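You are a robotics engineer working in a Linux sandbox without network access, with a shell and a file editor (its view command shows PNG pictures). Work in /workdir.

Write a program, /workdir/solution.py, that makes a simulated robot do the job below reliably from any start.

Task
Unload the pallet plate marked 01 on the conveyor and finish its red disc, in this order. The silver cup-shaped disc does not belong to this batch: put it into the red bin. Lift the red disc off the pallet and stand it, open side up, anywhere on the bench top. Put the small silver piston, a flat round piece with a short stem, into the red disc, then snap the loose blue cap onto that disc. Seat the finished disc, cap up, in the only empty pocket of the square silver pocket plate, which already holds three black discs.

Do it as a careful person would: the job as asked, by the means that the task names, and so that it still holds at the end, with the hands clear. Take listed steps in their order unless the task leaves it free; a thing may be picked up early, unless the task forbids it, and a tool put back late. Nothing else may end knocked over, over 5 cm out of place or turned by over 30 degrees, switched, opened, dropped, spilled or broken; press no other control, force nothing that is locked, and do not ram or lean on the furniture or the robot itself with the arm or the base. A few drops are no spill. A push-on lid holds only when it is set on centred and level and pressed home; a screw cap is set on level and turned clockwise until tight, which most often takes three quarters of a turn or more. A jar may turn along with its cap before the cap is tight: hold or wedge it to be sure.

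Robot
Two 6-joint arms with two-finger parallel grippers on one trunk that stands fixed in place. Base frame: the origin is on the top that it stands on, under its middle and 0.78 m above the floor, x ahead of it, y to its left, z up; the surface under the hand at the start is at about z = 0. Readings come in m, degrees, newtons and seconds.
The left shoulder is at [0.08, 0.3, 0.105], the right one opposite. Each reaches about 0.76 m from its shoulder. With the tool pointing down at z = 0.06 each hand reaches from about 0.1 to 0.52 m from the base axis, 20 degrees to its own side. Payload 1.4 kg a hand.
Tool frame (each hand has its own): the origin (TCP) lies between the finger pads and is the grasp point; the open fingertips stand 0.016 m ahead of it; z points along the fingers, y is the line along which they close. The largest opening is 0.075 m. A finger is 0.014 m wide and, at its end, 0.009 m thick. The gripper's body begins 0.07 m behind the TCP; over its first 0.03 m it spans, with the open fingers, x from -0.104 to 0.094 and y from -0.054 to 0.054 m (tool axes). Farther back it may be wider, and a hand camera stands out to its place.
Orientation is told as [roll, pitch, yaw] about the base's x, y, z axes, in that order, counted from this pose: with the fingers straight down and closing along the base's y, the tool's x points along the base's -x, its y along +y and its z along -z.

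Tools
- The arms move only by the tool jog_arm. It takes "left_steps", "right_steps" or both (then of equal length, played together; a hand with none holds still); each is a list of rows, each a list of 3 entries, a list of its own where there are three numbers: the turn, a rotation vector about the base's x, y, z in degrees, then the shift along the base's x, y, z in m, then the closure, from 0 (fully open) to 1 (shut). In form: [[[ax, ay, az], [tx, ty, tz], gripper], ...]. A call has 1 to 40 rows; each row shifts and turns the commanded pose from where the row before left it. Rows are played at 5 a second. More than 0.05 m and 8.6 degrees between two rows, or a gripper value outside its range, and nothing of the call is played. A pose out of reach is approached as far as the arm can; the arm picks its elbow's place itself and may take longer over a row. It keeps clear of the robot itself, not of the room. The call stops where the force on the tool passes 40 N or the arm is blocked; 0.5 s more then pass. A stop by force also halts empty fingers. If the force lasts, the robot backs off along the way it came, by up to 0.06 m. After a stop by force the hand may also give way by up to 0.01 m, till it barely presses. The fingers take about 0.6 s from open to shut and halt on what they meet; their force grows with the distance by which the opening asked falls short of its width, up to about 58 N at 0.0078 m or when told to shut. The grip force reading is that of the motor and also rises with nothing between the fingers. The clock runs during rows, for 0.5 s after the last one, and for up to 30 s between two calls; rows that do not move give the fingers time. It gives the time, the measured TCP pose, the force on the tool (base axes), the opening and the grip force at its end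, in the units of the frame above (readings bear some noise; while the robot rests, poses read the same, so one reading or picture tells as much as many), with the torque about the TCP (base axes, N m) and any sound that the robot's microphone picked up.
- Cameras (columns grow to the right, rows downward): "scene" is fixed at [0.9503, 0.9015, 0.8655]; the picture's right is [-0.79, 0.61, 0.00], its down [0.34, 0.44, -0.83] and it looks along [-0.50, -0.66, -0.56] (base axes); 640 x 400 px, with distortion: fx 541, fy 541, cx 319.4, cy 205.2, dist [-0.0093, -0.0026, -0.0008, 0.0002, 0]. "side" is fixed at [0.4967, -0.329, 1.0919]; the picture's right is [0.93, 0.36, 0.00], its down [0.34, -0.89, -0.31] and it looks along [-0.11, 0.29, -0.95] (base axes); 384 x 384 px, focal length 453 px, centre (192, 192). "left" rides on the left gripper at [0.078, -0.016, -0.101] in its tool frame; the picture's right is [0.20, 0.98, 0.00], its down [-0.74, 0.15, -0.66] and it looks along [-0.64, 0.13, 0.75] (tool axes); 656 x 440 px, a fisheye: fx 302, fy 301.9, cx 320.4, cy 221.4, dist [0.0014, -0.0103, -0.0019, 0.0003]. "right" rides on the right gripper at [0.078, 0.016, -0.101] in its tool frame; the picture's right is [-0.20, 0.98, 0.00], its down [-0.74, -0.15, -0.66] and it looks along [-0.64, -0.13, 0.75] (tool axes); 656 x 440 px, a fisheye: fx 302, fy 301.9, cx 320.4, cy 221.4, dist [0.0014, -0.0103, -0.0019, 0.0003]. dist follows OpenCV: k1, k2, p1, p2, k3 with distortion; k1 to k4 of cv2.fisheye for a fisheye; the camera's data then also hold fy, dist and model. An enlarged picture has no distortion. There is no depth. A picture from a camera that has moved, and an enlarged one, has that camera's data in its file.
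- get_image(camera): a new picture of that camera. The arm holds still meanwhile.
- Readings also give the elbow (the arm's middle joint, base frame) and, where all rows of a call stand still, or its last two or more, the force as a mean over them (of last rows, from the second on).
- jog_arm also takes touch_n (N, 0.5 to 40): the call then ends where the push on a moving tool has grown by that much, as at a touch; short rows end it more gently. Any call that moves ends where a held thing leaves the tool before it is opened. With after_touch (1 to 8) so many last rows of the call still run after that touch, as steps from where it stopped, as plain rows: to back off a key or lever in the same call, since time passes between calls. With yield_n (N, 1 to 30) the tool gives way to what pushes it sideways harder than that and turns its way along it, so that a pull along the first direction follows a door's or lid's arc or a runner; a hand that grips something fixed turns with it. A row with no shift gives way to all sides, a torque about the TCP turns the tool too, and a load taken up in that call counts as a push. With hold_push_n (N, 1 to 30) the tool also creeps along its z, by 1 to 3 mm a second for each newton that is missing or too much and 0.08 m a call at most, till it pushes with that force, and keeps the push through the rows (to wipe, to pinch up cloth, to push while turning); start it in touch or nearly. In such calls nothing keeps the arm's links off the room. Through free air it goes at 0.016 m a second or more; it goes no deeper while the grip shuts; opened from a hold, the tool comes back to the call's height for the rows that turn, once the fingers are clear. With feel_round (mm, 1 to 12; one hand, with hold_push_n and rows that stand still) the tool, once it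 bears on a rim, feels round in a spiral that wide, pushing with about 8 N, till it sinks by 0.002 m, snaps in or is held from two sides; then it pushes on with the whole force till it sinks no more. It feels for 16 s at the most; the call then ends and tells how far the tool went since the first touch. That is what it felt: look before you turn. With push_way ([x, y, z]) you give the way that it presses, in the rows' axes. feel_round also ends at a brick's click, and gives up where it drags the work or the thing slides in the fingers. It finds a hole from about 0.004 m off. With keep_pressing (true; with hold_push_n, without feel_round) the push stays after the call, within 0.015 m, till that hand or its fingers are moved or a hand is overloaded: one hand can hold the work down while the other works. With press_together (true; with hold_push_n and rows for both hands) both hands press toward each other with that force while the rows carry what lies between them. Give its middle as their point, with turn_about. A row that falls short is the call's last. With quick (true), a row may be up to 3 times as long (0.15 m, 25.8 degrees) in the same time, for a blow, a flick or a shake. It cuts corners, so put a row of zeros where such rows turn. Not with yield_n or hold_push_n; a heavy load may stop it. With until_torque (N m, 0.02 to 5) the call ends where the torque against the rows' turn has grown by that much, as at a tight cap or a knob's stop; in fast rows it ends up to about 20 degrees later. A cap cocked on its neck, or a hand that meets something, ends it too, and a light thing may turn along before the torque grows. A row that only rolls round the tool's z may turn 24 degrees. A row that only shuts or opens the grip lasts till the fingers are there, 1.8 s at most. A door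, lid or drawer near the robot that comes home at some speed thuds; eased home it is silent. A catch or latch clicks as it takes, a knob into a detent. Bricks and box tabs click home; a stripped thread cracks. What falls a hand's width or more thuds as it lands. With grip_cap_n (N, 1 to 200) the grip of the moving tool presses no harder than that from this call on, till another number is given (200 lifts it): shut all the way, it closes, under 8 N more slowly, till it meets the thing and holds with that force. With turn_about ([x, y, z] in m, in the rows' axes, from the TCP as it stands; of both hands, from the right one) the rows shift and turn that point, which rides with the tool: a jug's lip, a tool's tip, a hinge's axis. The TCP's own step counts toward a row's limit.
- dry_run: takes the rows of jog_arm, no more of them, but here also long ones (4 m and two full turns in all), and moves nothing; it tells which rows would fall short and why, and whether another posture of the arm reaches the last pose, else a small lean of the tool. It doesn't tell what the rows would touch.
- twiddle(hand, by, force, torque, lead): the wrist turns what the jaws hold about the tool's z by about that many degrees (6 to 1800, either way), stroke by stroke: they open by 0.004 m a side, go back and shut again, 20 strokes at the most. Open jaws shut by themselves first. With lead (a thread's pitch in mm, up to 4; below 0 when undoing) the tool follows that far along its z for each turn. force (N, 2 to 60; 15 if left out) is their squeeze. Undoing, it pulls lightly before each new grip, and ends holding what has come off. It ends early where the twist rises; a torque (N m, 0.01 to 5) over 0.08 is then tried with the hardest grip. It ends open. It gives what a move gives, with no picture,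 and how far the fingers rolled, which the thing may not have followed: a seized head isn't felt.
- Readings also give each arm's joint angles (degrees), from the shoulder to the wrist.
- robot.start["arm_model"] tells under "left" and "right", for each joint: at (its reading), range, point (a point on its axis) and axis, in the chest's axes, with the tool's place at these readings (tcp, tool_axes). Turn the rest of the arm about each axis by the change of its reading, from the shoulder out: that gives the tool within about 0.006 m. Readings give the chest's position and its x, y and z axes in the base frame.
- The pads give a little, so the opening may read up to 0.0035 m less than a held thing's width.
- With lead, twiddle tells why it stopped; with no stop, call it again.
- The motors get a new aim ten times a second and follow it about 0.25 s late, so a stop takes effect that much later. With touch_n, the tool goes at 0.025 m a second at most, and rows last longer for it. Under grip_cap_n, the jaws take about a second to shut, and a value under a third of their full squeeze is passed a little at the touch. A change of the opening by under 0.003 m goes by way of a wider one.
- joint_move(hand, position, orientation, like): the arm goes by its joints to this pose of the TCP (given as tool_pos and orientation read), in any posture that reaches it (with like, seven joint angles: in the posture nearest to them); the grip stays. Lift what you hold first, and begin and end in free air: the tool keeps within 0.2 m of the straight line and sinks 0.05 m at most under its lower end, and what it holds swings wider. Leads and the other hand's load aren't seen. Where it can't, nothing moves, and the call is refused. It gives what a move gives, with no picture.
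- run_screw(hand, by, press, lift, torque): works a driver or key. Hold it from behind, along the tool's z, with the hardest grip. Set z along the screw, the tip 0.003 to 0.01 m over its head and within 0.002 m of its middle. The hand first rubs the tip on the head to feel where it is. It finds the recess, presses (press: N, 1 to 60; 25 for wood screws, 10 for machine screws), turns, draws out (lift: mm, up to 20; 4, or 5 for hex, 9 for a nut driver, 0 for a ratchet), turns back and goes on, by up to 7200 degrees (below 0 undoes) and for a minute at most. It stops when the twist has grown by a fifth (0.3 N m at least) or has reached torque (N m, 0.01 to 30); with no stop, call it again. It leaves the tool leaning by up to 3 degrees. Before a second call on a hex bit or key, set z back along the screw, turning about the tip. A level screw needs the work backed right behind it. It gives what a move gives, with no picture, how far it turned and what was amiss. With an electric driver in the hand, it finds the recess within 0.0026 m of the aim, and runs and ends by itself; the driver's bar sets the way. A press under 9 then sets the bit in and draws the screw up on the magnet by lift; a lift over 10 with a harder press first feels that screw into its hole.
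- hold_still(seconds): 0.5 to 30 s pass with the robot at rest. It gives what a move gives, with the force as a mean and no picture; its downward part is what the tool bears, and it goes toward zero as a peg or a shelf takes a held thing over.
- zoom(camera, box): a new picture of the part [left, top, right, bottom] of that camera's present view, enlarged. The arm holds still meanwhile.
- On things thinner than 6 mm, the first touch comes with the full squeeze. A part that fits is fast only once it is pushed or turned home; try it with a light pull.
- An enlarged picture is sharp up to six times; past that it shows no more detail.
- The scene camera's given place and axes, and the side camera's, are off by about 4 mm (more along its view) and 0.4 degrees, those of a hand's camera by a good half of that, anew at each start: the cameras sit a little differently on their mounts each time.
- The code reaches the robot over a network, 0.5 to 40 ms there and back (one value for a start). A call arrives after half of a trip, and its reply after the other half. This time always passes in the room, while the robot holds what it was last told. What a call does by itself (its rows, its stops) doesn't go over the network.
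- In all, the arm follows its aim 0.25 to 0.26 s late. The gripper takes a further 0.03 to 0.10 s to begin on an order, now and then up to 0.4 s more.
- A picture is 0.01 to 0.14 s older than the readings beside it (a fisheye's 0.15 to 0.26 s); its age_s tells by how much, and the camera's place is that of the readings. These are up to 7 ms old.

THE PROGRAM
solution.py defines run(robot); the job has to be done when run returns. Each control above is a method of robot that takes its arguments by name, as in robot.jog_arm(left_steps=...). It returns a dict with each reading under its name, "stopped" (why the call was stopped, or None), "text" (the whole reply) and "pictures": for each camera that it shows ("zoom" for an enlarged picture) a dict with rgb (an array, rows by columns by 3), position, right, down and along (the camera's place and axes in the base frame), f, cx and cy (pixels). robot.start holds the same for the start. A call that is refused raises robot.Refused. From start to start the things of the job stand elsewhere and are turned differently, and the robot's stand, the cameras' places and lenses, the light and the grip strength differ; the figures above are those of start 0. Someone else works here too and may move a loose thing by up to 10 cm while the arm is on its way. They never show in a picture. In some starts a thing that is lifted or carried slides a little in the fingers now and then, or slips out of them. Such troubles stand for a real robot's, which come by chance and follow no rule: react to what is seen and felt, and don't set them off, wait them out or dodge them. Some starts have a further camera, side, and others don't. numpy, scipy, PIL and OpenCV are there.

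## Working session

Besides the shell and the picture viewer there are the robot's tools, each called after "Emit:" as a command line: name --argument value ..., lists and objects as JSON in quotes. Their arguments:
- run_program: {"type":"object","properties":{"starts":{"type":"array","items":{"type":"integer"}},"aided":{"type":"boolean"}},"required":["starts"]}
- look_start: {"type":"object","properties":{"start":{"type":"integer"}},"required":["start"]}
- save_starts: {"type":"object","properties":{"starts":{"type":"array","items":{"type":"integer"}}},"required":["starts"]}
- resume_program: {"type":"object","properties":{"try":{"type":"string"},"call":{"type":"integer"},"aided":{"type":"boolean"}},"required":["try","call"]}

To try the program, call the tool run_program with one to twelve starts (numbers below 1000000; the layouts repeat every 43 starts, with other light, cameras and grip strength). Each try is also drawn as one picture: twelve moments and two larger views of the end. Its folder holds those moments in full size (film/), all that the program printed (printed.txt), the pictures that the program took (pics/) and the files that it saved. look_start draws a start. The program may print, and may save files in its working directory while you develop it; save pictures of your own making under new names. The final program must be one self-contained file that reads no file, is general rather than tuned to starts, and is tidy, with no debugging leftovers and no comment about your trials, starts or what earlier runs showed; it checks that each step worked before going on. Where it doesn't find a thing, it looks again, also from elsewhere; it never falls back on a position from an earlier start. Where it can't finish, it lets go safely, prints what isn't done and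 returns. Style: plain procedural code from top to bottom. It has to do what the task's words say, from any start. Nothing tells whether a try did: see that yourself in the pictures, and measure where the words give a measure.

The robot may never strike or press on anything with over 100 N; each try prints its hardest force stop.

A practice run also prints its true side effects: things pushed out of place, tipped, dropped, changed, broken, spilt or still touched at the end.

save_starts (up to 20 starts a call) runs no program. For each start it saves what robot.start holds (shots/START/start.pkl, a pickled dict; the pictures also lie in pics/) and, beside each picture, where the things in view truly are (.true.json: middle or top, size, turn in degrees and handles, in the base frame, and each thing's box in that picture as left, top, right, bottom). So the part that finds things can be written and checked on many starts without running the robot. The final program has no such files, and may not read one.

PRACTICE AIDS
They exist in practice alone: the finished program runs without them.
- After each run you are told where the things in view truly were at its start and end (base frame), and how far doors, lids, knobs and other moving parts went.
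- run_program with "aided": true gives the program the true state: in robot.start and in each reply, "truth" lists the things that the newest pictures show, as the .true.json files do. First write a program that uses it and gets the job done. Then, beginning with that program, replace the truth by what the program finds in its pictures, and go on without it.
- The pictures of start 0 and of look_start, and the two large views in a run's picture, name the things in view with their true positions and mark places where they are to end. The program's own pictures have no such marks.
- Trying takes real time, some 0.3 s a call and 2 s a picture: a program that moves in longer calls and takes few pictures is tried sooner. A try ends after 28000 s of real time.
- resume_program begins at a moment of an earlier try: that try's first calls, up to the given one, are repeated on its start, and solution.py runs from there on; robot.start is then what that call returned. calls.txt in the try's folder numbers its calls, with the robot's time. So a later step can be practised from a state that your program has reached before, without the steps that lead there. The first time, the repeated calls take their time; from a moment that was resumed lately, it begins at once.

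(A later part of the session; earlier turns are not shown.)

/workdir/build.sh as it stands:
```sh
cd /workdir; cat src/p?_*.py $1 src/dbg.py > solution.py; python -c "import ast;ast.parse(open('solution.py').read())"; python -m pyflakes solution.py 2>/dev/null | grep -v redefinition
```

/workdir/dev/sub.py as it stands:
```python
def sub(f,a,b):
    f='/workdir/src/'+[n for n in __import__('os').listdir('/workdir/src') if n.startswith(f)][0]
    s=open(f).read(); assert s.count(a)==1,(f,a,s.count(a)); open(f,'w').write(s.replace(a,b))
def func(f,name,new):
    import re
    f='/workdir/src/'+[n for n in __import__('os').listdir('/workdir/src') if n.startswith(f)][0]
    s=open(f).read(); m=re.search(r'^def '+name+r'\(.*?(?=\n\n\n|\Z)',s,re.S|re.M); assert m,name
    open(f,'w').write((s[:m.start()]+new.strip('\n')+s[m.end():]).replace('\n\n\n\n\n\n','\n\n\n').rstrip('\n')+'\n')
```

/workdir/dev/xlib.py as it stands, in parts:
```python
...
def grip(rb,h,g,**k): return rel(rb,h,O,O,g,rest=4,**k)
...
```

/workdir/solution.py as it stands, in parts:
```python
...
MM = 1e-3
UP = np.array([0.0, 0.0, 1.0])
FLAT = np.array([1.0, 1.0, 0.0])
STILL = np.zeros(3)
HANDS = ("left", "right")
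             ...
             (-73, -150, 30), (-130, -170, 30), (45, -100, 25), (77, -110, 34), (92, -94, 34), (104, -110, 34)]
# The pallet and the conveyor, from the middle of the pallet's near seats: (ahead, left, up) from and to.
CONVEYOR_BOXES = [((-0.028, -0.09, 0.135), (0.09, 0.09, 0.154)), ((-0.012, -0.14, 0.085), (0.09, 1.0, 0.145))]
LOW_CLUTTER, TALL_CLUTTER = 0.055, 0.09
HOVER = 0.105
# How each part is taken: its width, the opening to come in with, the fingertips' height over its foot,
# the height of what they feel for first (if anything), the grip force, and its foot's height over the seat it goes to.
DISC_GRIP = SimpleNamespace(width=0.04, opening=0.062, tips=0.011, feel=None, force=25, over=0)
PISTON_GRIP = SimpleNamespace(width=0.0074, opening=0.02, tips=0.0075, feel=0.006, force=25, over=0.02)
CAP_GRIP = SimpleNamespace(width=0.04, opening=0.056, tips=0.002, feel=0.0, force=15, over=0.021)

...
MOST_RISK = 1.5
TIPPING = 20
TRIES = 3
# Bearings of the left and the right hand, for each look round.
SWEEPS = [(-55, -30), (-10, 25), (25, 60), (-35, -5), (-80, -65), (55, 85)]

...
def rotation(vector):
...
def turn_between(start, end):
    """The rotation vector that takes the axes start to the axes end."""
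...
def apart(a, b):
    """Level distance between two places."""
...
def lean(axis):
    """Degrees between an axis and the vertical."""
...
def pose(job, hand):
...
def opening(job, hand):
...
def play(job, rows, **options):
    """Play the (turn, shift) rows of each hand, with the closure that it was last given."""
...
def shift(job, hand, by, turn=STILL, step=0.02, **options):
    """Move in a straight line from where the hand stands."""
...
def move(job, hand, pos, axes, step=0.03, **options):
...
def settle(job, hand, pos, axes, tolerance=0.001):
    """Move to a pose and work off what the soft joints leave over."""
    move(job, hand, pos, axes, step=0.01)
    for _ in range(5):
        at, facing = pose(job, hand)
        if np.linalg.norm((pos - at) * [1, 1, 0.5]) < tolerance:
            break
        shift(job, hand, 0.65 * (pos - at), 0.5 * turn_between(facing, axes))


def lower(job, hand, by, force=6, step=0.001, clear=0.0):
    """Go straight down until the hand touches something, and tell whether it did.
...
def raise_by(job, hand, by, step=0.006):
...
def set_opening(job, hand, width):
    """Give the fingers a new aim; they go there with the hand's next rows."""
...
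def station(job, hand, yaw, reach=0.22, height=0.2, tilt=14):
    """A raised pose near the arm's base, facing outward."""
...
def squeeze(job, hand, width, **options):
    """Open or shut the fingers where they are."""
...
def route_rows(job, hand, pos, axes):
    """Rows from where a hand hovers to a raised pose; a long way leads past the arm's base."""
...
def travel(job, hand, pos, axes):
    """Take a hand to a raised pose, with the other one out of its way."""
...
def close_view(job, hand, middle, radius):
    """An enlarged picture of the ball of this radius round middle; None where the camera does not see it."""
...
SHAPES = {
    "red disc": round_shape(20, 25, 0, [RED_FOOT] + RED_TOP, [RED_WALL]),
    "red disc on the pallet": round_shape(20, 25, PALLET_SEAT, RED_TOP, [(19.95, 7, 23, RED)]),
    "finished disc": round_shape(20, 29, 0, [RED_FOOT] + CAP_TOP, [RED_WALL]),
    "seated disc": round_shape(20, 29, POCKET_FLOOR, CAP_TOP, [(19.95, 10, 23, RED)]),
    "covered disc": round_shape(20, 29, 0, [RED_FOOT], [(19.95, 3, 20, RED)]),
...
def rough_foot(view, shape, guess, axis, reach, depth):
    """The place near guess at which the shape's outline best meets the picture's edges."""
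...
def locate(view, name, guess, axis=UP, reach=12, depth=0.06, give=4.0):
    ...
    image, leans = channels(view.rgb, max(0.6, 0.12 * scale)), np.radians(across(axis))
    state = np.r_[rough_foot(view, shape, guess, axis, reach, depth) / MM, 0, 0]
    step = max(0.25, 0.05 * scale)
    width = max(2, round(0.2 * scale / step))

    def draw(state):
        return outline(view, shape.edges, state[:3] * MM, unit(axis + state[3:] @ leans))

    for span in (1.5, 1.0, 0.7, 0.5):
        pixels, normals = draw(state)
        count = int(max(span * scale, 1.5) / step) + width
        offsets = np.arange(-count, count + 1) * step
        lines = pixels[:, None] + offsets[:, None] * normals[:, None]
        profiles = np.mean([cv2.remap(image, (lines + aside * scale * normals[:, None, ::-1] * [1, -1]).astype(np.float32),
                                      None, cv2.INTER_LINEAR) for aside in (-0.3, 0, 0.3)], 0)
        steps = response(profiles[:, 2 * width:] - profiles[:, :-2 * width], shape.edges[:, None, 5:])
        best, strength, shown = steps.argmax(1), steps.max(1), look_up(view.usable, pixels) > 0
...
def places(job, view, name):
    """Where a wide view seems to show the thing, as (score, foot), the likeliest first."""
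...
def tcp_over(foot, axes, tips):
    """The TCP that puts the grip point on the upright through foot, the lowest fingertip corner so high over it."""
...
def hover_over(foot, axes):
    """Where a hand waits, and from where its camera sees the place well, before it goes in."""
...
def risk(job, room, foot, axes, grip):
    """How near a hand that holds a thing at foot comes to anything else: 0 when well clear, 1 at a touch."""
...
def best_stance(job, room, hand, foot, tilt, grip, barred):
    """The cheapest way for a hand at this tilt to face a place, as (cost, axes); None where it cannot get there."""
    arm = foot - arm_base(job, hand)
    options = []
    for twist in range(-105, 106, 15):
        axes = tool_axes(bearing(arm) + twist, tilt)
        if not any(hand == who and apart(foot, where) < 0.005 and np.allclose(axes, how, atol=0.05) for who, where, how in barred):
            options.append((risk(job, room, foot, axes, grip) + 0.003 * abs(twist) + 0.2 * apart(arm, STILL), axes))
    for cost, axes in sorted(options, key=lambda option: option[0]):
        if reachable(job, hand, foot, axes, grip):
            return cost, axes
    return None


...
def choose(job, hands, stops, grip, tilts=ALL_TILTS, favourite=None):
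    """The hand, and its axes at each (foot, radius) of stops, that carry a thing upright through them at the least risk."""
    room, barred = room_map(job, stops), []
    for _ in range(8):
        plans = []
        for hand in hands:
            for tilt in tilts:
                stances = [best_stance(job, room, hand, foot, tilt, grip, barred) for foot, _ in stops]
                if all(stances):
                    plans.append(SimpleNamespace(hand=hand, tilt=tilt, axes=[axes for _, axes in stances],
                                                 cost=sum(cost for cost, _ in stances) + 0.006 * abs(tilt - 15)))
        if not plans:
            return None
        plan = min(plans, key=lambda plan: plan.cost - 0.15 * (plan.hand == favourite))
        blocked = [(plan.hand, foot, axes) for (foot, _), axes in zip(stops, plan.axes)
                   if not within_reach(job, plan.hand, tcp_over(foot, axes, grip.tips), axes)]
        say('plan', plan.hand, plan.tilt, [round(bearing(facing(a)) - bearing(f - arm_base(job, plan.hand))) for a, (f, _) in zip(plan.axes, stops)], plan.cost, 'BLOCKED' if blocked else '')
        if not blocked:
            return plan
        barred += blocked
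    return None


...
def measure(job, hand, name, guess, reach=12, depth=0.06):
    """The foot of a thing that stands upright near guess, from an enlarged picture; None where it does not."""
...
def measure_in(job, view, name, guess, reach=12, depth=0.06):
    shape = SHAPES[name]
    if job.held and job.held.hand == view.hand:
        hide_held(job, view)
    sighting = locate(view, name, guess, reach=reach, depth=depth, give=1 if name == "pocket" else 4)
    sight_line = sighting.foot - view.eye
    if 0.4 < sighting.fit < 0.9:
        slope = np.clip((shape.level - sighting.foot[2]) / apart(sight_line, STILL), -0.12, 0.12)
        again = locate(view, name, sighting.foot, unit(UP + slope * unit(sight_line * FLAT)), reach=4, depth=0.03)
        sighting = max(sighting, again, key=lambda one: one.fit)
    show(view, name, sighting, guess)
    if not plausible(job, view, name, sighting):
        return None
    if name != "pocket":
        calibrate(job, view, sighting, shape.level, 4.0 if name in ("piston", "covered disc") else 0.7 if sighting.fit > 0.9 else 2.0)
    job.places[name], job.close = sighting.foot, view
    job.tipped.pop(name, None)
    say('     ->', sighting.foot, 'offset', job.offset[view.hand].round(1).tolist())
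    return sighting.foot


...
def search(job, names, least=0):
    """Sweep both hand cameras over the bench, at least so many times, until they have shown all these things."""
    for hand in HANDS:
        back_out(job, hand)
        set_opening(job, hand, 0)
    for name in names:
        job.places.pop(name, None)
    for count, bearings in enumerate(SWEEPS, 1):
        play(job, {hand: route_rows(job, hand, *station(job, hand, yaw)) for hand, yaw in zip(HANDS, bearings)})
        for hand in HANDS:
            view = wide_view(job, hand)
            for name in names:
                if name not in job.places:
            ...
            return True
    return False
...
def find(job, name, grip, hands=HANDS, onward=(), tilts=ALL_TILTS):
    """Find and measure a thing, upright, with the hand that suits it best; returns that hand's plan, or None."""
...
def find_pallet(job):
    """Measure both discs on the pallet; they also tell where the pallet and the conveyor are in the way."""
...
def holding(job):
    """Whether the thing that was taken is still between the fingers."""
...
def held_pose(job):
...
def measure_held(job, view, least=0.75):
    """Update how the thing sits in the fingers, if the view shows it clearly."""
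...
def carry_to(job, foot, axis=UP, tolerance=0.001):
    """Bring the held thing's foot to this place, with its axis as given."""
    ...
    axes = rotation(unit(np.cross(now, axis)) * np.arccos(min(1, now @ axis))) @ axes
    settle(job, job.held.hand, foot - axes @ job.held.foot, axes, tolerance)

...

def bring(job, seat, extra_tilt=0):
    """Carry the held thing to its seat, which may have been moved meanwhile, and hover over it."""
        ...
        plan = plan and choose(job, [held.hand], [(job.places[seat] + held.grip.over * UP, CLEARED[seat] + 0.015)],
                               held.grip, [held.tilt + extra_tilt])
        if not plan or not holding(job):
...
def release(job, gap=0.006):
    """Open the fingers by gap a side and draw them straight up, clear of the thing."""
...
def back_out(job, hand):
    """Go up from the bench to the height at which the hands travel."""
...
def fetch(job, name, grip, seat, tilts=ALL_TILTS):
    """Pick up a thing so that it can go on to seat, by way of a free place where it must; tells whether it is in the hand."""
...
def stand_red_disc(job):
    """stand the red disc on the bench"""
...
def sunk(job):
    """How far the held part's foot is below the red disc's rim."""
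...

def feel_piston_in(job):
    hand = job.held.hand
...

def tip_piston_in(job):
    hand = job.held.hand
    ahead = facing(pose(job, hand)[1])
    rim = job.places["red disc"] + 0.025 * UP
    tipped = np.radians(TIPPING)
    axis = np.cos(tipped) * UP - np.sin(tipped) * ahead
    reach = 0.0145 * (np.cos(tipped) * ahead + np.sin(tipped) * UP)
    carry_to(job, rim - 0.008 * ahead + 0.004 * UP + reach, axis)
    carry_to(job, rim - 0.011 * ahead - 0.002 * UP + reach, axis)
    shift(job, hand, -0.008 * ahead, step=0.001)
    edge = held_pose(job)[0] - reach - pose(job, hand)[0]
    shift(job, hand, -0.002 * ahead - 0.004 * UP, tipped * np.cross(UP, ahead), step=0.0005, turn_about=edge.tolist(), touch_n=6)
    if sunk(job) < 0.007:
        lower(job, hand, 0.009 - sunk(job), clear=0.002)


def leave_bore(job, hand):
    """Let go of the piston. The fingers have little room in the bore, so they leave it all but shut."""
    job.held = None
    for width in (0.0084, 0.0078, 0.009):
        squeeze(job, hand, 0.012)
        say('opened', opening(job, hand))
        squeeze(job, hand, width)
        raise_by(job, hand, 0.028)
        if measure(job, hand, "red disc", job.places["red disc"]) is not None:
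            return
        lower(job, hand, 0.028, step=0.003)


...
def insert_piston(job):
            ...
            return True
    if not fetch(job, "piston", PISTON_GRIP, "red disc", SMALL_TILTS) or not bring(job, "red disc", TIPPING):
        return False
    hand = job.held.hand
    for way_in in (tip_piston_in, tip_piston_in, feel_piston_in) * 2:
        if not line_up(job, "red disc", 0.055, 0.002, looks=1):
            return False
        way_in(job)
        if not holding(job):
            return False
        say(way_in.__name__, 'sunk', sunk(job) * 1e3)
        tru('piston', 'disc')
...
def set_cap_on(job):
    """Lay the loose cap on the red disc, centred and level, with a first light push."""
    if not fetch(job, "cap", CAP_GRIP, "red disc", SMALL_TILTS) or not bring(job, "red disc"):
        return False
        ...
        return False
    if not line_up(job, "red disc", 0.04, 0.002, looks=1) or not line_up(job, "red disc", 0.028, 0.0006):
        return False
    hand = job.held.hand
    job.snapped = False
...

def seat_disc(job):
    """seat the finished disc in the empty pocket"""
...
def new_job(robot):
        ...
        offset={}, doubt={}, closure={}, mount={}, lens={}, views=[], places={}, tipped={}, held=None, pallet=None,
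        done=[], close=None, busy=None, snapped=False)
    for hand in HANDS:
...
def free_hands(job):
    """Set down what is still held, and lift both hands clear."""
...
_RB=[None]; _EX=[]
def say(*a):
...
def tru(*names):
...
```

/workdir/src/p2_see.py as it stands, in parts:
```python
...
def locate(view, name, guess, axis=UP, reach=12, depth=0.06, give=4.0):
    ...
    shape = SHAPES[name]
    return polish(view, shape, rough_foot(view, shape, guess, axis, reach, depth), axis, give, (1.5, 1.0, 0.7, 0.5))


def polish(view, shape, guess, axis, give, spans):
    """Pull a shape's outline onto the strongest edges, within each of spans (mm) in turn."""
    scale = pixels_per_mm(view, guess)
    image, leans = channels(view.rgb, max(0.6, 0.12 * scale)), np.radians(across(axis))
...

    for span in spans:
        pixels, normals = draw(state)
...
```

```bash
cd /workdir; cat > tmp/e.py <<'E'
exec(open('/workdir/dev/sub.py').read())
# head
sub('p0','''# The pallet and the conveyor, from the middle of the pallet's near seats: (ahead, left, up) from and to.
CONVEYOR_BOXES = [((-0.028, -0.09, 0.135), (0.09, 0.09, 0.154)), ((-0.012, -0.14, 0.085), (0.09, 1.0, 0.145))]''',
'''# The pallet, the conveyor, its control box and its emergency stop, from the middle of the pallet's near seats:
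# (ahead, left, up) from and to.
CONVEYOR_BOXES = [((-0.028, -0.09, 0.135), (0.09, 0.09, 0.154)), ((-0.012, -0.14, 0.085), (0.09, 1.0, 0.145)),
                  ((-0.155, 0.32, -0.05), (-0.045, 0.535, 0.062)), ((-0.095, 0.33, 0), (-0.055, 0.372, 0.09))]''')
sub('p0','''# the height of what they feel for first (if anything), the grip force, and its foot's height over the seat it goes to.
DISC_GRIP = SimpleNamespace(width=0.04, opening=0.062, tips=0.011, feel=None, force=25, over=0)
PISTON_GRIP = SimpleNamespace(width=0.0074, opening=0.02, tips=0.0075, feel=0.006, force=25, over=0.02)
CAP_GRIP = SimpleNamespace(width=0.04, opening=0.056, tips=0.002, feel=0.0, force=15, over=0.021)''',
'''# the height of what they feel for first (if anything) and the grip force; then, at the seat that it goes to,
# its foot's height over the seat's foot and the degrees by which it is tipped to go in.
DISC_GRIP = SimpleNamespace(width=0.04, opening=0.062, tips=0.011, feel=None, force=25, over=0, tipping=0)
PISTON_GRIP = SimpleNamespace(width=0.0074, opening=0.017, tips=0.0075, feel=0.006, force=25, over=0.02, tipping=20)
CAP_GRIP = SimpleNamespace(width=0.04, opening=0.056, tips=0.002, feel=0.0, force=15, over=0.021, tipping=0)
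FINISHED_GRIP = SimpleNamespace(width=0.04, opening=0.056, tips=0.013, feel=None, force=25, over=0.004, tipping=12)''')
sub('p0','''TIPPING = 20
TRIES = 3
# Bearings of the left and the right hand, for each look round.
SWEEPS = [(-55, -30), (-10, 25), (25, 60), (-35, -5), (-80, -65), (55, 85)]''','''GUARD_FORCE = 14
TRIES = 4
# For each look round: the bearings of the left and the right hand, and their tilt.
SWEEPS = [(-55, -30, 14), (-10, 25, 14), (25, 60, 14), (-5, 50, -8), (-55, -40, -8), (-35, -5, 14), (-80, -65, 14),
          (40, 5, -8), (55, 85, 14)]''')
func('p1','settle','''
def ease(job, hand, pos, axes, step=0.01):
    """Move to a pose close to other things, and tell whether nothing was in the way."""
    return not move(job, hand, pos, axes, step, touch_n=GUARD_FORCE)["stopped"]


def settle(job, hand, pos, axes, tolerance=0.001):
    """Ease to a pose and work off what the soft joints leave over; tells whether nothing was in the way."""
    if not ease(job, hand, pos, axes):
        return False
    for _ in range(5):
        at, facing = pose(job, hand)
        if np.linalg.norm((pos - at) * [1, 1, 0.5]) < tolerance:
            break
        if shift(job, hand, 0.65 * (pos - at), 0.5 * turn_between(facing, axes), touch_n=GUARD_FORCE)["stopped"]:
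            return False
    return True
''')
sub('p2','''    return polish(view, shape, rough_foot(view, shape, guess, axis, reach, depth), axis, give, (1.5, 1.0, 0.7, 0.5))


def polish(view, shape, guess, axis, give, spans):
    """Pull a shape's outline onto the strongest edges, within each of spans (mm) in turn."""
''','''    guess = rough_foot(view, shape, guess, axis, reach, depth)
''')
sub('p2','for span in spans:','for span in (1.5, 1.0, 0.7, 0.5):')
sub('p4','''            options.append((risk(job, room, foot, axes, grip) + 0.003 * abs(twist) + 0.2 * apart(arm, STILL), axes))''',
'''            bumps = sum(apart(foot, where) < 0.012 and abs(axes[:, 1] @ how[:, 1]) > 0.8 for where, how in job.bumps)
            options.append((risk(job, room, foot, axes, grip) + 2 * bumps + 0.003 * abs(twist) + 0.2 * apart(arm, STILL), axes))''')
sub('p4','''    """The hand, and its axes at each (foot, radius) of stops, that carry a thing upright through them at the least risk."""''',
'''    """The hand, and its axes at each (foot, radius) of stops, that take a thing at the first and tip it in at the next at the least risk."""''')
sub('p4','''stances = [best_stance(job, room, hand, foot, tilt, grip, barred) for foot, _ in stops]''',
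'''stances = [best_stance(job, room, hand, foot, tilt + i * grip.tipping, grip, barred) for i, (foot, _) in enumerate(stops)]''')
sub('p5','    if 0.4 < sighting.fit < 0.9:','    if 0.4 < sighting.fit < 0.9 and name != "pocket":')
sub('p5','''    for count, bearings in enumerate(SWEEPS, 1):
        play(job, {hand: route_rows(job, hand, *station(job, hand, yaw)) for hand, yaw in zip(HANDS, bearings)})''',
'''    for count, (*bearings, tilt) in enumerate(SWEEPS, 1):
        play(job, {hand: route_rows(job, hand, *station(job, hand, yaw, tilt=tilt)) for hand, yaw in zip(HANDS, bearings)})''')
func('p6','take','''
def reach_round(job, hand, name, foot, axes, grip):
    """Take the open fingers down round a thing, measuring it once more on the way; returns its foot, or None."""
    top = 0.04 if name in job.tipped else MM * SHAPES[name].height
    if foot[2] > HOVER:
        closer = measure(job, hand, name, foot, reach=6, depth=0.03)
        foot = foot if closer is None else closer
        return foot if settle(job, hand, tcp_over(foot, axes, grip.tips), axes, 0.002) else None
    clear = ease(job, hand, tcp_over(foot, axes, top + 0.014), axes)
    if clear:
        foot = (measure_tipped if name in job.tipped else measure)(job, hand, name, foot)
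        if foot is None:
            return None
        clear = settle(job, hand, tcp_over(foot, axes, top + 0.004), axes)
    if not clear:
        say('BUMP', name)
        job.bumps.append((foot, axes))
        return None
    if grip.feel is None:
        lower(job, hand, top + 0.004 - grip.tips, force=8, step=0.004, clear=0.012)
    elif lower(job, hand, top + 0.011 - grip.feel, clear=top - grip.feel):
        pos = pose(job, hand)[0]
        say('touch at', pos - tcp_over(foot, axes, grip.feel))
        foot = foot * FLAT + (pos - tcp_over(STILL, axes, grip.feel))[2] * UP
        settle(job, hand, tcp_over(foot, axes, grip.tips), axes, 0.0006)
    return foot


def shut_on(job, hand, name, foot, grip, tilt):
    """Shut the fingers on a thing that stands at foot; they open again if it is not between them."""
    squeeze(job, hand, 0, grip_cap_n=grip.force)
    pos, axes = pose(job, hand)
    job.held = SimpleNamespace(name=name, hand=hand, grip=grip, tilt=tilt, foot=(foot - pos) @ axes * [1, 0, 1], axis=UP @ axes)
    say('gripped', name, opening(job, hand), job.held.foot)
    if abs(opening(job, hand) - grip.width + 0.0012) > 0.0035:
        job.held = None
        squeeze(job, hand, grip.opening)


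def take(job, plan, name, grip):
    """Pick up a thing that was just measured, and hover with it; tells whether it is in the hand."""
    hand, axes = plan.hand, plan.axes[0]
    hover = hover_over(job.places[name], axes)
    set_opening(job, hand, grip.opening)
    travel(job, hand, hover, axes)
    foot = reach_round(job, hand, name, job.places[name], axes, grip)
    if foot is not None:
        shut_on(job, hand, name.replace(" on the pallet", ""), foot, grip, plan.tilt)
        raise_by(job, hand, 0.015 if foot[2] > HOVER else 0.03)
    if job.held:
        del job.places[name]
    move(job, hand, hover, axes, step=0.015)
    return holding(job)
''')
sub('p6','''    settle(job, job.held.hand, foot - axes @ job.held.foot, axes, tolerance)''','''    return settle(job, job.held.hand, foot - axes @ job.held.foot, axes, tolerance)


def tipped_axis(job):
    """The held thing's axis when it is tipped to go in, its near edge low."""
    angle = np.radians(job.held.grip.tipping)
    return np.cos(angle) * UP - np.sin(angle) * facing(pose(job, job.held.hand)[1])''')
func('p6','line_up','''
def line_up(job, seat, gap, tolerance, looks=3, axis=UP):
    """Centre the held thing with its foot gap over the foot of seat; tells whether seat is still there."""
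    for _ in range(looks):
        if not carry_to(job, job.places[seat] + gap * UP, axis, tolerance) and holding(job):
            say('BUMP', seat)
            job.bumps.append((job.places[seat], pose(job, job.held.hand)[1]))
            return False
        if not holding(job):
            return False
        view = close_view(job, job.held.hand, job.places[seat] + (gap / 2 + 0.006) * UP, 0.032 + gap / 2)
        measure_held(job, view, 0.75 if gap > 0.035 else 0.85)
        if measure_in(job, view, seat, job.places[seat]) is None:
            return False
        foot, now = held_pose(job)
        say('line up', foot - job.places[seat], 'lean', lean(now))
        if apart(foot, job.places[seat]) < tolerance and np.linalg.norm(now - axis) < np.radians(2):
            break
    return True
''')
sub('p6','def bring(job, seat, extra_tilt=0):','def bring(job, seat):')
sub('p6','[held.tilt + extra_tilt]','[held.tilt + held.grip.tipping]')
sub('p9','done=[], close=None','done=[], bumps=[], close=None')
# steps
func('p7','feel_piston_in','')
func('p7','tip_piston_in','''
def tip_piston_in(job):
    """Dip the piston's near edge into the bore, draw it against the near wall, and level it about that edge."""
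    hand = job.held.hand
    ahead, axis = facing(pose(job, hand)[1]), tipped_axis(job)
    rim = job.places["red disc"] + 0.025 * UP
    side = np.cross(UP, ahead)
    reach = 0.0145 * np.cross(side, axis)
    carry_to(job, rim - 0.008 * ahead + 0.004 * UP + reach, axis)
    carry_to(job, rim - 0.011 * ahead - 0.002 * UP + reach, axis)
    shift(job, hand, -0.008 * ahead, step=0.001)
    if holding(job):
        edge = held_pose(job)[0] - reach - pose(job, hand)[0]
        shift(job, hand, -0.002 * ahead - 0.004 * UP, np.radians(PISTON_GRIP.tipping) * side, step=0.0005,
              turn_about=edge.tolist(), touch_n=6)
    if holding(job) and sunk(job) < 0.006:
        lower(job, hand, 0.007 - sunk(job), clear=0.002)
''')
func('p7','leave_bore','''
def leave_bore(job, hand):
    """Let the piston slide down. The fingers have little room at the bore, so they leave it shut if they can."""
    job.held = None
    squeeze(job, hand, 0.012)
    squeeze(job, hand, 0)
    say('opened', opening(job, hand))
    if opening(job, hand) > 0.004:
        squeeze(job, hand, 0.012)
    raise_by(job, hand, 0.028)
    back_out(job, hand)
''')
sub('p7','bring(job, "red disc", TIPPING)','bring(job, "red disc")')
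sub('p7','''    for way_in in (tip_piston_in, tip_piston_in, feel_piston_in) * 2:''','''    for _ in range(5):''')
sub('p7','''        way_in(job)
''','''        tip_piston_in(job)
''')
sub('p7','say(way_in.__name__,','say("tip_piston_in",')
sub('p7','''            leave_bore(job, hand)
            back_out(job, hand)
''','''            leave_bore(job, hand)
''')
sub('p7','''    if not line_up(job, "red disc", 0.04, 0.002, looks=1) or not line_up(job, "red disc", 0.028, 0.0006):
        return False
''','''    if not line_up(job, "red disc", 0.04, 0.002, looks=1):
        return False
    line_up(job, "red disc", 0.028, 0.0006)
    if not holding(job):
        return False
''')
func('p7','seat_disc','''
def tip_disc_in(job, axis, error=STILL):
    """Dip the disc's near edge into the pocket, draw it against the near wall, and slide it down that wall."""
    hand, floor = job.held.hand, job.places["pocket"] + error
    ahead = facing(pose(job, hand)[1])
    carry_to(job, floor + 0.004 * ahead + 0.015 * UP, axis)
    lower(job, hand, 0.014, clear=0.004)
    say('hooked', job.held and held_pose(job)[0] - floor + error)
    shift(job, hand, -0.009 * ahead - 0.001 * UP, step=0.001)
    say('drawn', job.held and held_pose(job)[0] - floor + error, job.readings[hand + '_force'])
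    shift(job, hand, 0.0015 * ahead - 0.008 * UP, step=0.001, touch_n=9)
    say('in pocket', job.held and held_pose(job)[0] - floor + error)


def seat_disc(job):
    """seat the finished disc in the empty pocket"""
    if not find(job, "pocket", DISC_GRIP) or not fetch(job, "finished disc", FINISHED_GRIP, "pocket") or not bring(job, "pocket"):
        return False
    hand, axis = job.held.hand, tipped_axis(job)
    if not line_up(job, "pocket", 0.036, 0.003, axis=axis):
        return False
    tip_disc_in(job, axis)
    if not holding(job):
        return False
    release(job, 0.004)
    seated = measure(job, hand, "seated disc", job.places["pocket"], reach=6, depth=0.03) is not None
    tru('piston', 'disc', 'cap')
    back_out(job, hand)
    return seated
''')
E
python tmp/e.py
cat > dev/x10.py <<'E'

def run(robot):
    job = new_job(robot)
    search(job, ["red disc on the pallet", "pocket"], least=2)
    find_pallet(job)
    if not stand_red_disc(job): free_hands(job); stand_red_disc(job)
    find(job, "pocket", DISC_GRIP)
    if not (fetch(job, "red disc", FINISHED_GRIP, "pocket") and bring(job, "pocket")): return
    hand, axis = job.held.hand, tipped_axis(job)
    ahead = facing(pose(job, hand)[1]); side = np.cross(UP, ahead)
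    for a, s in [(0, 0), (3, 0), (-3, 0), (0, 2), (0, -2), (2, 3), (-2, -3), (0, 0)]:
        say('--- error', a, s)
        if not line_up(job, "pocket", 0.036, 0.003, axis=axis): 
            say('line up failed')
            if not holding(job): return
        tip_disc_in(job, axis, MM * (a * ahead + s * side))
        if not holding(job): return
        close_view(job, hand, job.places["pocket"] + 0.01 * UP, 0.04)
        r = _RB[0].L[-1][2].get('truth') or []
        say('   TRUE', [(t['name'][:12], t.get('centre', t.get('top')), t.get('tilt')) for t in r if 'pocket' in t['name'] or t['name'] == 'disc' and t['size'][2] > .024 and t['centre'][2] < .1])
        pos, axes = pose(job, hand); held = job.held
        squeeze(job, hand, 0.048)
        close_view(job, hand, job.places["pocket"] + 0.01 * UP, 0.04)
        tru('disc')
        if (a, s) == (0, 0) and _RB[0].L[-1] and getattr(job, 'second', 0): break
        job.second = 1
        job.held = None
        move(job, hand, pos + 0.004 * UP, rotation(np.radians(12) * side * (job.places["pocket"][0] < 0.47)) @ axes, step=0.003)
        shut_on(job, hand, "red disc", job.places["pocket"], FINISHED_GRIP, held.tilt)
        if not job.held: return
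        raise_by(job, hand, 0.022, step=0.003)
        if job.places["pocket"][0] > 0.47: axis = UP; 
        if job.places["pocket"][0] > 0.47: return
E
sh build.sh dev/x10.py; python -m pyflakes solution.py 2>/dev/null | head
```

```text
(no output)
```

```bash
cd /workdir; cat > dev/x10.py <<'E'

def run(robot):
    job = new_job(robot)
    search(job, ["red disc on the pallet", "pocket"], least=2)
    find_pallet(job)
    if not stand_red_disc(job): free_hands(job); stand_red_disc(job)
    find(job, "pocket", DISC_GRIP)
    if not (fetch(job, "red disc", FINISHED_GRIP, "pocket") and bring(job, "pocket")): return
    hand, axis = job.held.hand, tipped_axis(job)
    ahead = facing(pose(job, hand)[1]); side = np.cross(UP, ahead)
    trials = [(0, 0), (3, 0), (-3, 0), (0, 2), (0, -2), (2, 3), (-2, -3), (0, 0)]
    for n, (a, s) in enumerate(trials):
        say('--- error', a, s)
        if not line_up(job, "pocket", 0.036, 0.003, axis=axis):
            say('line up failed')
            if not holding(job): return
        tip_disc_in(job, axis, MM * (a * ahead + s * side))
        if not holding(job): return
        close_view(job, hand, job.places["pocket"] + 0.01 * UP, 0.04)
        r = _RB[0].L[-1][2].get('truth') or []
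        say('   TRUE', [(t['name'][:12], t.get('centre', t.get('top')), t.get('tilt')) for t in r if 'pocket' in t['name'] or t['name'] == 'disc' and t['size'][2] > .024 and t['centre'][2] < .1])
        if n < len(trials) - 1: raise_by(job, hand, 0.022, step=0.003)
    release(job, 0.004)
    close_view(job, hand, job.places["pocket"] + 0.01 * UP, 0.04)
    tru('disc')
    back_out(job, hand)
E
sh build.sh dev/x10.py; python -c "import ast;ast.parse(open('solution.py').read())"
```

```text
(no output)
```

Emit:
run_program --starts '[20,1]' --aided true

```text
start 20: the program ran to its end; ended at 204 s after 141 calls; force stops 0; side effects: none; picture: runs/025_start20/film.png
truly, at the start (base frame, m): disc middle [0.564, -0.065, 0.161], turned 0.0 degrees; rejects bin middle [0.28, -0.295, 0.025], turned -26.0 degrees; disc middle [0.564, 0.061, 0.161], turned 0.0 degrees; work bench top [0.225, 0.35, 0.0], turned 0.0 degrees; piston middle [0.116, 0.122, 0.008], turned 100.0 degrees; silver plate second pocket top [0.213, 0.073, 0.008], turned 0.0 degrees; conveyor stop button middle [0.432, 0.349, 0.06], slid to -0.0 (shut 0.0, open 0.004); emergency stop middle [0.49, 0.349, 0.081], slid to 0.0 (shut 0.0, open 0.008); conveyor start button middle [0.432, 0.388, 0.06], slid to -0.0 (shut 0.0, open 0.004); belt speed dial middle [0.441, 0.435, 0.064], turned to 0.0 degrees (shut -45.0, open 45.0); destination switch middle [0.443, 0.503, 0.064], turned to -45.0 degrees (shut -45.0, open 45.0); main switch middle [0.496, 0.503, 0.064], turned to 90.0 degrees (shut 0.0, open 90.0); parts scale middle [0.588, -0.4, 0.009], turned 0.0 degrees; cap middle [0.279, 0.073, 0.031], turned 0.0 degrees; disc tray middle [0.265, 0.5, 0.008], turned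 0.0 degrees; disc middle [0.279, 0.073, 0.019], turned 0.0 degrees
truly, at the end (base frame, m): disc middle [0.564, -0.065, 0.161], turned 0.0 degrees; rejects bin middle [0.28, -0.295, 0.025], turned -26.0 degrees; disc middle [0.212, 0.074, 0.021], turned -36.0 degrees; work bench top [0.225, 0.35, 0.0], turned 0.0 degrees; piston middle [0.116, 0.122, 0.008], turned 100.0 degrees; silver plate second pocket top [0.212, 0.073, 0.008], turned 0.0 degrees; cap middle [0.278, 0.073, 0.031], turned 0.0 degrees; disc middle [0.278, 0.073, 0.019], turned 0.0 degrees; pocket plate middle [0.245, 0.04, 0.008], turned 0.0 degrees; disc middle [0.212, 0.007, 0.019], turned 0.0 degrees; disc middle [0.278, 0.007, 0.019], turned 0.0 degrees; cap middle [0.116, -0.12, 0.004], turned 0.0 degrees; conveyor stop button middle [0.432, 0.349, 0.06], slid to -0.0 (shut 0.0, open 0.004); conveyor start button middle [0.432, 0.388, 0.06], slid to -0.0 (shut 0.0, open 0.004); emergency stop middle [0.49, 0.349, 0.081], slid to 0.0 (shut 0.0, open 0.008); parts scale middle [0.588, -0.4, 0.009], turned 0.0 degrees
truly, parts that move: conveyor stop button slides from 0 (shut) to 4 (open) mm: -0 at the start, -0 to -0 on the way, -0 at the end; emergency stop slides from 0 (shut) to 8 (open) mm: 0 at the start, 0 to 0 on the way, 0 at the end; conveyor start button slides from 0 (shut) to 4 (open) mm: -0 at the start, -0 to -0 on the way, -0 at the end; belt speed dial turns from -45 (shut) to 45 (open) degrees: 0 at the start, 0 to 0 on the way, 0 at the end; destination switch turns from -45 (shut) to 45 (open) degrees: -45 at the start, -45 to -45 on the way, -45 at the end; main switch turns from 0 (shut) to 90 (open) degrees: 90 at the start, 90 to 90 on the way, 90 at the end

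start 1: the program ran to its end; ended at 221 s after 146 calls; force stops 0; side effects: none; picture: runs/025_start1/film.png
truly, at the start (base frame, m): disc middle [0.564, -0.015, 0.161], turned 0.0 degrees; rejects bin middle [0.479, -0.17, 0.025], turned 171.0 degrees; disc middle [0.564, 0.111, 0.161], turned 0.0 degrees; work bench top [0.225, 0.4, 0.0], turned 0.0 degrees; piston middle [0.404, 0.262, 0.008], turned -87.0 degrees; silver plate second pocket top [0.53, 0.123, 0.008], turned 0.0 degrees; conveyor stop button middle [0.432, 0.399, 0.06], slid to -0.0 (shut 0.0, open 0.004); emergency stop middle [0.49, 0.399, 0.081], slid to 0.0 (shut 0.0, open 0.008); conveyor start button middle [0.432, 0.438, 0.06], slid to -0.0 (shut 0.0, open 0.004); belt speed dial middle [0.441, 0.485, 0.064], turned to 0.0 degrees (shut -45.0, open 45.0); parts scale middle [0.588, -0.35, 0.009], turned 0.0 degrees; cap middle [0.433, -0.07, 0.004], turned 0.0 degrees; destination switch middle [0.443, 0.553, 0.064], turned to -45.0 degrees (shut -45.0, open 45.0); main switch middle [0.496, 0.553, 0.064], turned to 90.0 degrees (shut 0.0, open 90.0); cap middle [0.596, 0.123, 0.031], turned 0.0 degrees; parts scale tare button middle [0.64, -0.412, 0.019], slid to -0.0 (shut 0.0, open 0.002)
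truly, at the end (base frame, m): disc middle [0.564, -0.015, 0.161], turned 0.0 degrees; rejects bin middle [0.479, -0.17, 0.025], turned 171.0 degrees; disc middle [0.53, 0.123, 0.021], turned -4.0 degrees; work bench top [0.225, 0.4, 0.0], turned 0.0 degrees; piston middle [0.404, 0.262, 0.008], turned -87.0 degrees; silver plate second pocket top [0.532, 0.122, 0.008], turned 0.0 degrees; disc middle [0.532, 0.057, 0.019], turned 0.0 degrees; pocket plate middle [0.565, 0.089, 0.008], turned 0.0 degrees; cap middle [0.598, 0.121, 0.031], turned 0.0 degrees; disc middle [0.598, 0.121, 0.019], turned 0.0 degrees; pallet plate middle [0.595, 0.048, 0.13], turned 0.0 degrees; disc middle [0.597, 0.056, 0.019], turned 0.0 degrees; cap middle [0.433, -0.07, 0.004], turned 0.0 degrees; conveyor stop button middle [0.432, 0.399, 0.06], slid to -0.0 (shut 0.0, open 0.004); emergency stop middle [0.49, 0.399, 0.081], slid to 0.0 (shut 0.0, open 0.008); conveyor start button middle [0.432, 0.438, 0.06], slid to -0.0 (shut 0.0, open 0.004)
truly, parts that move: conveyor stop button slides from 0 (shut) to 4 (open) mm: -0 at the start, -0 to -0 on the way, -0 at the end; emergency stop slides from 0 (shut) to 8 (open) mm: 0 at the start, 0 to 0 on the way, 0 at the end; conveyor start button slides from 0 (shut) to 4 (open) mm: -0 at the start, -0 to -0 on the way, -0 at the end; belt speed dial turns from -45 (shut) to 45 (open) degrees: 0 at the start, 0 to 0 on the way, 0 at the end; destination switch turns from -45 (shut) to 45 (open) degrees: -45 at the start, -45 to -45 on the way, -45 at the end; main switch turns from 0 (shut) to 90 (open) degrees: 90 at the start, 90 to 90 on the way, 90 at the end; parts scale tare button slides from 0 (shut) to 2 (open) mm: -0 at the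 start, -0 to -0 on the way, -0 at the end
```

```bash
cd /workdir; for s in 20 1; do python dev/sum.py 025_start$s | head -1 | cut -c1-200; grep "plan\|--- error\|hooked\|drawn\|in pocket\|TRUE\|line up\|BUMP\|fit . pocket" runs/025_start$s/out.txt | sed -n '/error/,$p' | cut -c1-170; done
```

```text
025_start20 down pk[2.8,-3.5,-1.2] pk[2.4,-5.0,-1.1] pk[-0.2,-0.4,2.7] pk[4.0,-1.6,4.9] pk[-1.3,-1.0,3.0] pk[4.5,-1.4,2.3] pk[-5.3,2.0,2.3] pk[2.3,-3.1,3.1] | 141 calls 504s
61 --- error 0 0
63    fit l pocket 0.957 [224.2, 75.3, 12.0] ax [-0.4, 0.9] d [0.4, 0.6, -0.4] err [11, 2, 4] None
63 line up [2.7, 1.5, 36.5] lean 11.452
65    fit l pocket 0.941 [223.2, 74.4, 12.1] ax [-0.4, 0.9] d [-1.1, -0.9, 0.1] err [10, 1, 4] None
65 line up [1.7, 1.3, 35.8] lean 11.44
67 hooked [2.5, -4.0, 4.2]
68 drawn [0.3, 0.0, 3.3] [1.4, -2.7, 0.3]
69 in pocket [2.8, -3.5, -1.2]
70    TRUE [('disc', [0.211, 0.073, 0.021], 3), ('silver plate', [0.213, 0.073, 0.008], None), ('pocket plate', [0.246, 0.04, 0.008], 0)]
71 --- error 3 0
73    fit l pocket 0.97 [222.9, 74.6, 12.1] ax [-0.4, 1.0] d [-0.3, 0.2, -0.0] err [10, 2, 4] None
73 line up [-2.0, 3.4, 37.0] lean 2.078
75    fit l pocket 0.963 [223.6, 75.0, 11.8] ax [-0.3, 0.8] d [0.7, 0.3, -0.2] err [11, 2, 4] None
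75 line up [-0.7, -0.6, 36.2] lean 10.805
77 hooked [4.0, -5.4, 4.5]
78 drawn [0.5, -0.5, 3.5] [1.1, -1.8, -0.1]
79 in pocket [2.4, -5.0, -1.1]
80    TRUE [('disc', [0.211, 0.073, 0.021], 2), ('silver plate', [0.213, 0.073, 0.008], None), ('pocket plate', [0.246, 0.04, 0.008], 0)]
81 --- error -3 0
83    fit l pocket 0.963 [221.1, 76.9, 14.8] ax [0.9, 1.9] d [-2.5, 1.9, 3.0] err [8, 4, 7] None
83 line up [2.4, -1.6, 32.8] lean 12.201
86 hooked [0.6, -1.7, 2.8]
87 drawn [-1.1, 0.8, 3.3] [2.5, -2.0, 2.4]
88 in pocket [-0.2, -0.4, 2.7]
89    TRUE [('disc', [0.207, 0.08, 0.028], 1), ('silver plate', [0.213, 0.073, 0.008], None), ('pocket plate', [0.246, 0.04, 0.008], 0)]
90 --- error 0 2
92    fit l pocket 0.977 [222.9, 74.5, 11.9] ax [-0.4, 0.7] d [1.8, -2.4, -2.8] err [10, 2, 4] None
92 line up [-1.6, 1.7, 39.1] lean 12.396
95 hooked [5.0, -2.8, 3.8]
96 drawn [3.5, -0.2, 5.4] [2.3, -2.4, 0.6]
97 in pocket [4.0, -1.6, 4.9]
98    TRUE [('disc', [0.212, 0.076, 0.027], 2), ('silver plate', [0.212, 0.073, 0.008], None), ('pocket plate', [0.245, 0.04, 0.008], 0)]
99 --- error 0 -2
101    fit l pocket 0.906 [219.8, 76.8, 14.6] ax [1.0, 1.5] d [-3.1, 2.3, 2.7] err [8, 4, 7] None
101 line up [3.7, -2.2, 33.6] lean 12.491
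103    fit l pocket 0.966 [222.5, 75.2, 11.7] ax [-0.4, 0.6] d [2.7, -1.7, -2.9] err [10, 2, 4] None
103 line up [-3.0, 1.4, 39.4] lean 12.208
105    fit l pocket 0.962 [220.8, 77.6, 14.4] ax [0.9, 1.8] d [-1.6, 2.4, 2.7] err [9, 5, 6] None
105 line up [0.3, -0.9, 34.1] lean 11.805
107 hooked [1.9, -4.9, 3.2]
108 drawn [-1.6, -0.6, 3.5] [1.4, -2.1, 0.1]
109 in pocket [-1.3, -1.0, 3.0]
110    TRUE [('disc', [0.205, 0.08, 0.028], 3), ('silver plate', [0.212, 0.073, 0.008], None), ('pocket plate', [0.245, 0.04, 0.008], 0)]
111 --- error 2 3
113    fit l pocket 0.963 [220.5, 77.1, 14.7] ax [0.9, 1.8] d [-0.3, -0.6, 0.3] err [9, 4, 7] None
113 line up [-0.8, 0.8, 35.8] lean 12.707
116 hooked [6.0, -3.2, 2.2]
117 drawn [3.3, 0.9, 2.2] [1.5, -1.7, 1.1]
118 in pocket [4.5, -1.4, 2.3]
119    TRUE [('disc', [0.21, 0.079, 0.027], 2), ('silver plate', [0.212, 0.073, 0.008], None), ('pocket plate', [0.245, 0.04, 0.008], 0)]
120 --- error -2 -3
122    fit l pocket 0.94 [220.1, 76.6, 15.3] ax [0.9, 1.7] d [-0.4, -0.5, 0.6] err [8, 4, 7] None
122 line up [-0.4, 0.3, 36.7] lean 12.106
124 hooked [-2.1, -2.5, 2.3]
125 drawn [-5.2, 2.5, 2.4] [2.1, -2.5, 0.3]
126 in pocket [-5.3, 2.0, 2.3]
127    TRUE [('disc', [0.201, 0.082, 0.028], 3), ('silver plate', [0.212, 0.073, 0.008], None), ('pocket plate', [0.245, 0.04, 0.008], 0)]
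128 --- error 0 0
130    fit l pocket 0.968 [223.3, 75.8, 11.7] ax [-0.3, 0.7] d [3.2, -0.8, -3.6] err [11, 3, 4] None
130 line up [-3.2, 1.3, 40.7] lean 12.011
132    fit l pocket 0.962 [220.5, 77.2, 14.2] ax [1.0, 1.8] d [-2.7, 1.4, 2.5] err [9, 4, 6] None
132 line up [2.0, -0.6, 33.4] lean 11.508
134 hooked [2.3, -3.5, 2.6]
135 drawn [1.8, -1.3, 2.9] [1.0, -2.8, 1.0]
136 in pocket [2.3, -3.1, 3.1]
137    TRUE [('disc', [0.208, 0.077, 0.028], 2), ('silver plate', [0.212, 0.073, 0.008], None), ('pocket plate', [0.245, 0.04, 0.008], 0)]
140    TRUE [('disc', [0.212, 0.074, 0.021], 0)]
025_start1 down pk[1.7,0.9,2.8] pk[4.9,-1.1,4.1] pk[0.7,-0.2,1.7] pk[-0.6,1.3,3.5] pk[-0.5,-1.3,4.2] pk[3.5,0.7,3.5] pk[-1.6,-1.3,2.3] pk[-2.4,-0.2,4.3] | 146 calls 560s
63 --- error 0 0
65    fit l pocket 0.968 [530.2, 134.5, 6.8] ax [0.6, 0.3] d [-0.5, -2.4, -1.2] err [0, 11, -1] None
65 line up [-3.6, 1.7, 40.1] lean 12.121
67    fit l pocket 1.0 [529.2, 132.4, 7.2] ax [0.7, 0.2] d [-1.0, -2.0, 0.4] err [-1, 9, -1] None
67 line up [0.6, 2.6, 35.1] lean 11.952
74 hooked [7.2, 0.3, 8.6]
75 drawn [-1.3, 2.0, 6.2] [4.4, -1.2, -0.6]
76 in pocket [1.7, 0.9, 2.8]
77    TRUE [('disc', [0.529, 0.124, 0.024], 10), ('silver plate', [0.53, 0.123, 0.008], None), ('pocket plate', [0.563, 0.09, 0.008], 0)]
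78 --- error 3 0
80    fit l pocket 0.989 [529.1, 132.0, 8.4] ax [0.5, 0.2] d [-0.1, -0.5, 1.2] err [-1, 9, 0] None
80 line up [-3.3, 3.4, 33.0] lean 8.48
82    fit l pocket 0.968 [528.9, 132.3, 7.6] ax [0.7, 0.5] d [-0.2, 0.3, -0.8] err [-1, 9, 0] None
82 line up [2.0, -0.4, 37.4] lean 11.912
86 hooked [8.3, -2.0, 6.0]
87 drawn [0.1, 0.9, 4.3] [4.0, -0.6, -0.8]
88 in pocket [4.9, -1.1, 4.1]
89    TRUE [('disc', [0.532, 0.122, 0.025], 13), ('silver plate', [0.532, 0.123, 0.008], None), ('pocket plate', [0.564, 0.09, 0.008], 0)]
90 --- error -3 0
92    fit l pocket 0.989 [531.3, 132.1, 7.6] ax [0.7, 0.4] d [2.4, -0.2, -0.1] err [-1, 9, 0] None
92 line up [-2.8, -0.5, 37.2] lean 11.539
95 hooked [1.7, -0.4, 3.4]
96 drawn [-1.6, 1.4, 4.3] [3.8, -1.5, -0.5]
97 in pocket [0.7, -0.2, 1.7]
98    TRUE [('disc', [0.53, 0.122, 0.024], 10), ('silver plate', [0.532, 0.122, 0.008], None), ('pocket plate', [0.565, 0.089, 0.008], 0)]
99 --- error 0 2
101    fit l pocket 1.0 [529.9, 131.8, 7.9] ax [0.7, 0.4] d [-1.4, -0.3, 0.3] err [-1, 9, 0] None
101 line up [-0.3, 1.2, 35.8] lean 6.86
103    fit l pocket 0.968 [530.5, 133.7, 7.4] ax [0.8, 0.8] d [0.6, 1.9, -0.5] err [-1, 11, -1] None
103 line up [-1.2, -1.4, 36.4] lean 11.605
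105 hooked [6.9, 0.1, 6.8]
106 drawn [-1.2, 1.9, 3.9] [2.7, -1.1, -0.5]
107 in pocket [-0.6, 1.3, 3.5]
108    TRUE [('disc', [0.528, 0.125, 0.025], 13), ('silver plate', [0.531, 0.123, 0.008], None), ('pocket plate', [0.564, 0.09, 0.008], 0)]
109 --- error 0 -2
111    fit l pocket 0.968 [530.5, 132.0, 7.1] ax [1.0, 0.6] d [0.1, -1.7, -0.3] err [0, 9, -1] None
111 line up [-0.5, 1.9, 35.6] lean 11.84
114 hooked [4.8, -3.7, 6.2]
115 drawn [-1.8, -0.9, 4.2] [2.7, -1.6, -1.0]
116 in pocket [-0.5, -1.3, 4.2]
117    TRUE [('disc', [0.529, 0.122, 0.025], 13), ('silver plate', [0.531, 0.123, 0.008], None), ('pocket plate', [0.564, 0.09, 0.008], 0)]
118 --- error 2 3
120    fit l pocket 0.968 [531.3, 132.8, 7.8] ax [1.0, 0.7] d [0.7, 0.8, 0.7] err [0, 10, 0] None
120 line up [-1.2, -1.5, 34.8] lean 11.944
123 hooked [8.3, 0.2, 5.2]
124 drawn [1.3, 1.8, 3.6] [3.4, -1.6, -0.1]
125 in pocket [3.5, 0.7, 3.5]
126    TRUE [('disc', [0.533, 0.123, 0.025], 14), ('silver plate', [0.533, 0.122, 0.008], None), ('pocket plate', [0.565, 0.089, 0.008], 0)]
127 --- error -2 -3
129    fit l pocket 0.968 [533.0, 132.0, 7.6] ax [1.1, 0.7] d [1.7, -0.7, -0.3] err [0, 10, 0] None
129 line up [-1.5, 0.6, 37.3] lean 12.093
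131 hooked [3.3, -3.9, 7.0]
132 drawn [-4.3, 0.0, 4.9] [4.7, -1.6, -0.4]
133 in pocket [-1.6, -1.3, 2.3]
134    TRUE [('disc', [0.531, 0.122, 0.024], 13), ('silver plate', [0.532, 0.122, 0.008], None), ('pocket plate', [0.565, 0.089, 0.008], 0)]
135 --- error 0 0
137    fit l pocket 0.958 [531.9, 133.0, 7.0] ax [1.0, 0.7] d [-1.1, 0.9, -0.5] err [0, 11, -1] None
137 line up [0.2, -1.6, 36.8] lean 11.015
139 hooked [4.6, -2.2, 5.4]
140 drawn [-2.0, 0.4, 4.1] [3.7, -0.4, -0.4]
141 in pocket [-2.4, -0.2, 4.3]
142    TRUE [('disc', [0.528, 0.123, 0.025], 13), ('silver plate', [0.532, 0.122, 0.008], None), ('pocket plate', [0.565, 0.089, 0.008], 0)]
145    TRUE [('disc', [0.53, 0.123, 0.021], 0)]
```

```bash
cd /workdir; cat dev/ov.py; python dev/ov.py 025_start20 65,83 2 1.0; cp tmp/a.png tmp/b.png;  python dev/ov.py 025_start1 67 1 1.0; python - <<'E'
import cv2,numpy as np
a=cv2.imread('/workdir/tmp/a.png');b=cv2.imread('/workdir/tmp/b.png');print(a.shape,b.shape)
cv2.imwrite('/workdir/tmp/a.png',np.hstack([b,a]))
E
```

```text
# overlay of a run's pictures: python dev/ov.py RUN [first last] [cols] [scale]
import sys
exec(open('/workdir/dev/off.py').read())
run=sys.argv[1]; run=run if '/' in run else sorted(glob.glob('/workdir/runs/'+run+'*'))[0]
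sel=sys.argv[2] if len(sys.argv)>2 else '0-9999'
want=set()
for p in sel.split(','):
    a=p.split('-'); want|=set(range(int(a[0]),int(a[-1])+1))
cols=int(sys.argv[3]) if len(sys.argv)>3 else 4; sc=float(sys.argv[4]) if len(sys.argv)>4 else .5
L,EX=pickle.load(open(run+'/log.pkl','rb'))
files=[f for f in sorted(glob.glob(run+'/pics/*.png')) if not os.path.basename(f).startswith('000_')]
ims=[];i=0
for n,(name,k,r) in enumerate(L):
    if name in('get_image','zoom'):
        f=files[i]; i+=1
        if n not in want: continue
        im=cv2.imread(f); txt=f'{n} {k["camera"]}'
        for c,tag,e in EX:
            if c==n and tag=='fit':
                for p in e['px']: cv2.circle(im,(int(p[0]*8),int(p[1]*8)),10,(0,255,0),-1,cv2.LINE_AA,3)
                txt+=f' {e["label"][:12]} {e["fit"]:.2f}'
        if k['camera'] in HANDS: im=np.ascontiguousarray(im[::-1,::-1])
        cv2.putText(im,txt,(5,24),0,.8,(0,0,0),4); cv2.putText(im,txt,(5,24),0,.8,(0,255,255),2)
        ims.append(im)
tile(ims,cols,'a.png',sc); print(len(ims))
2
1
(656, 656, 3) (656, 1312, 3)
```

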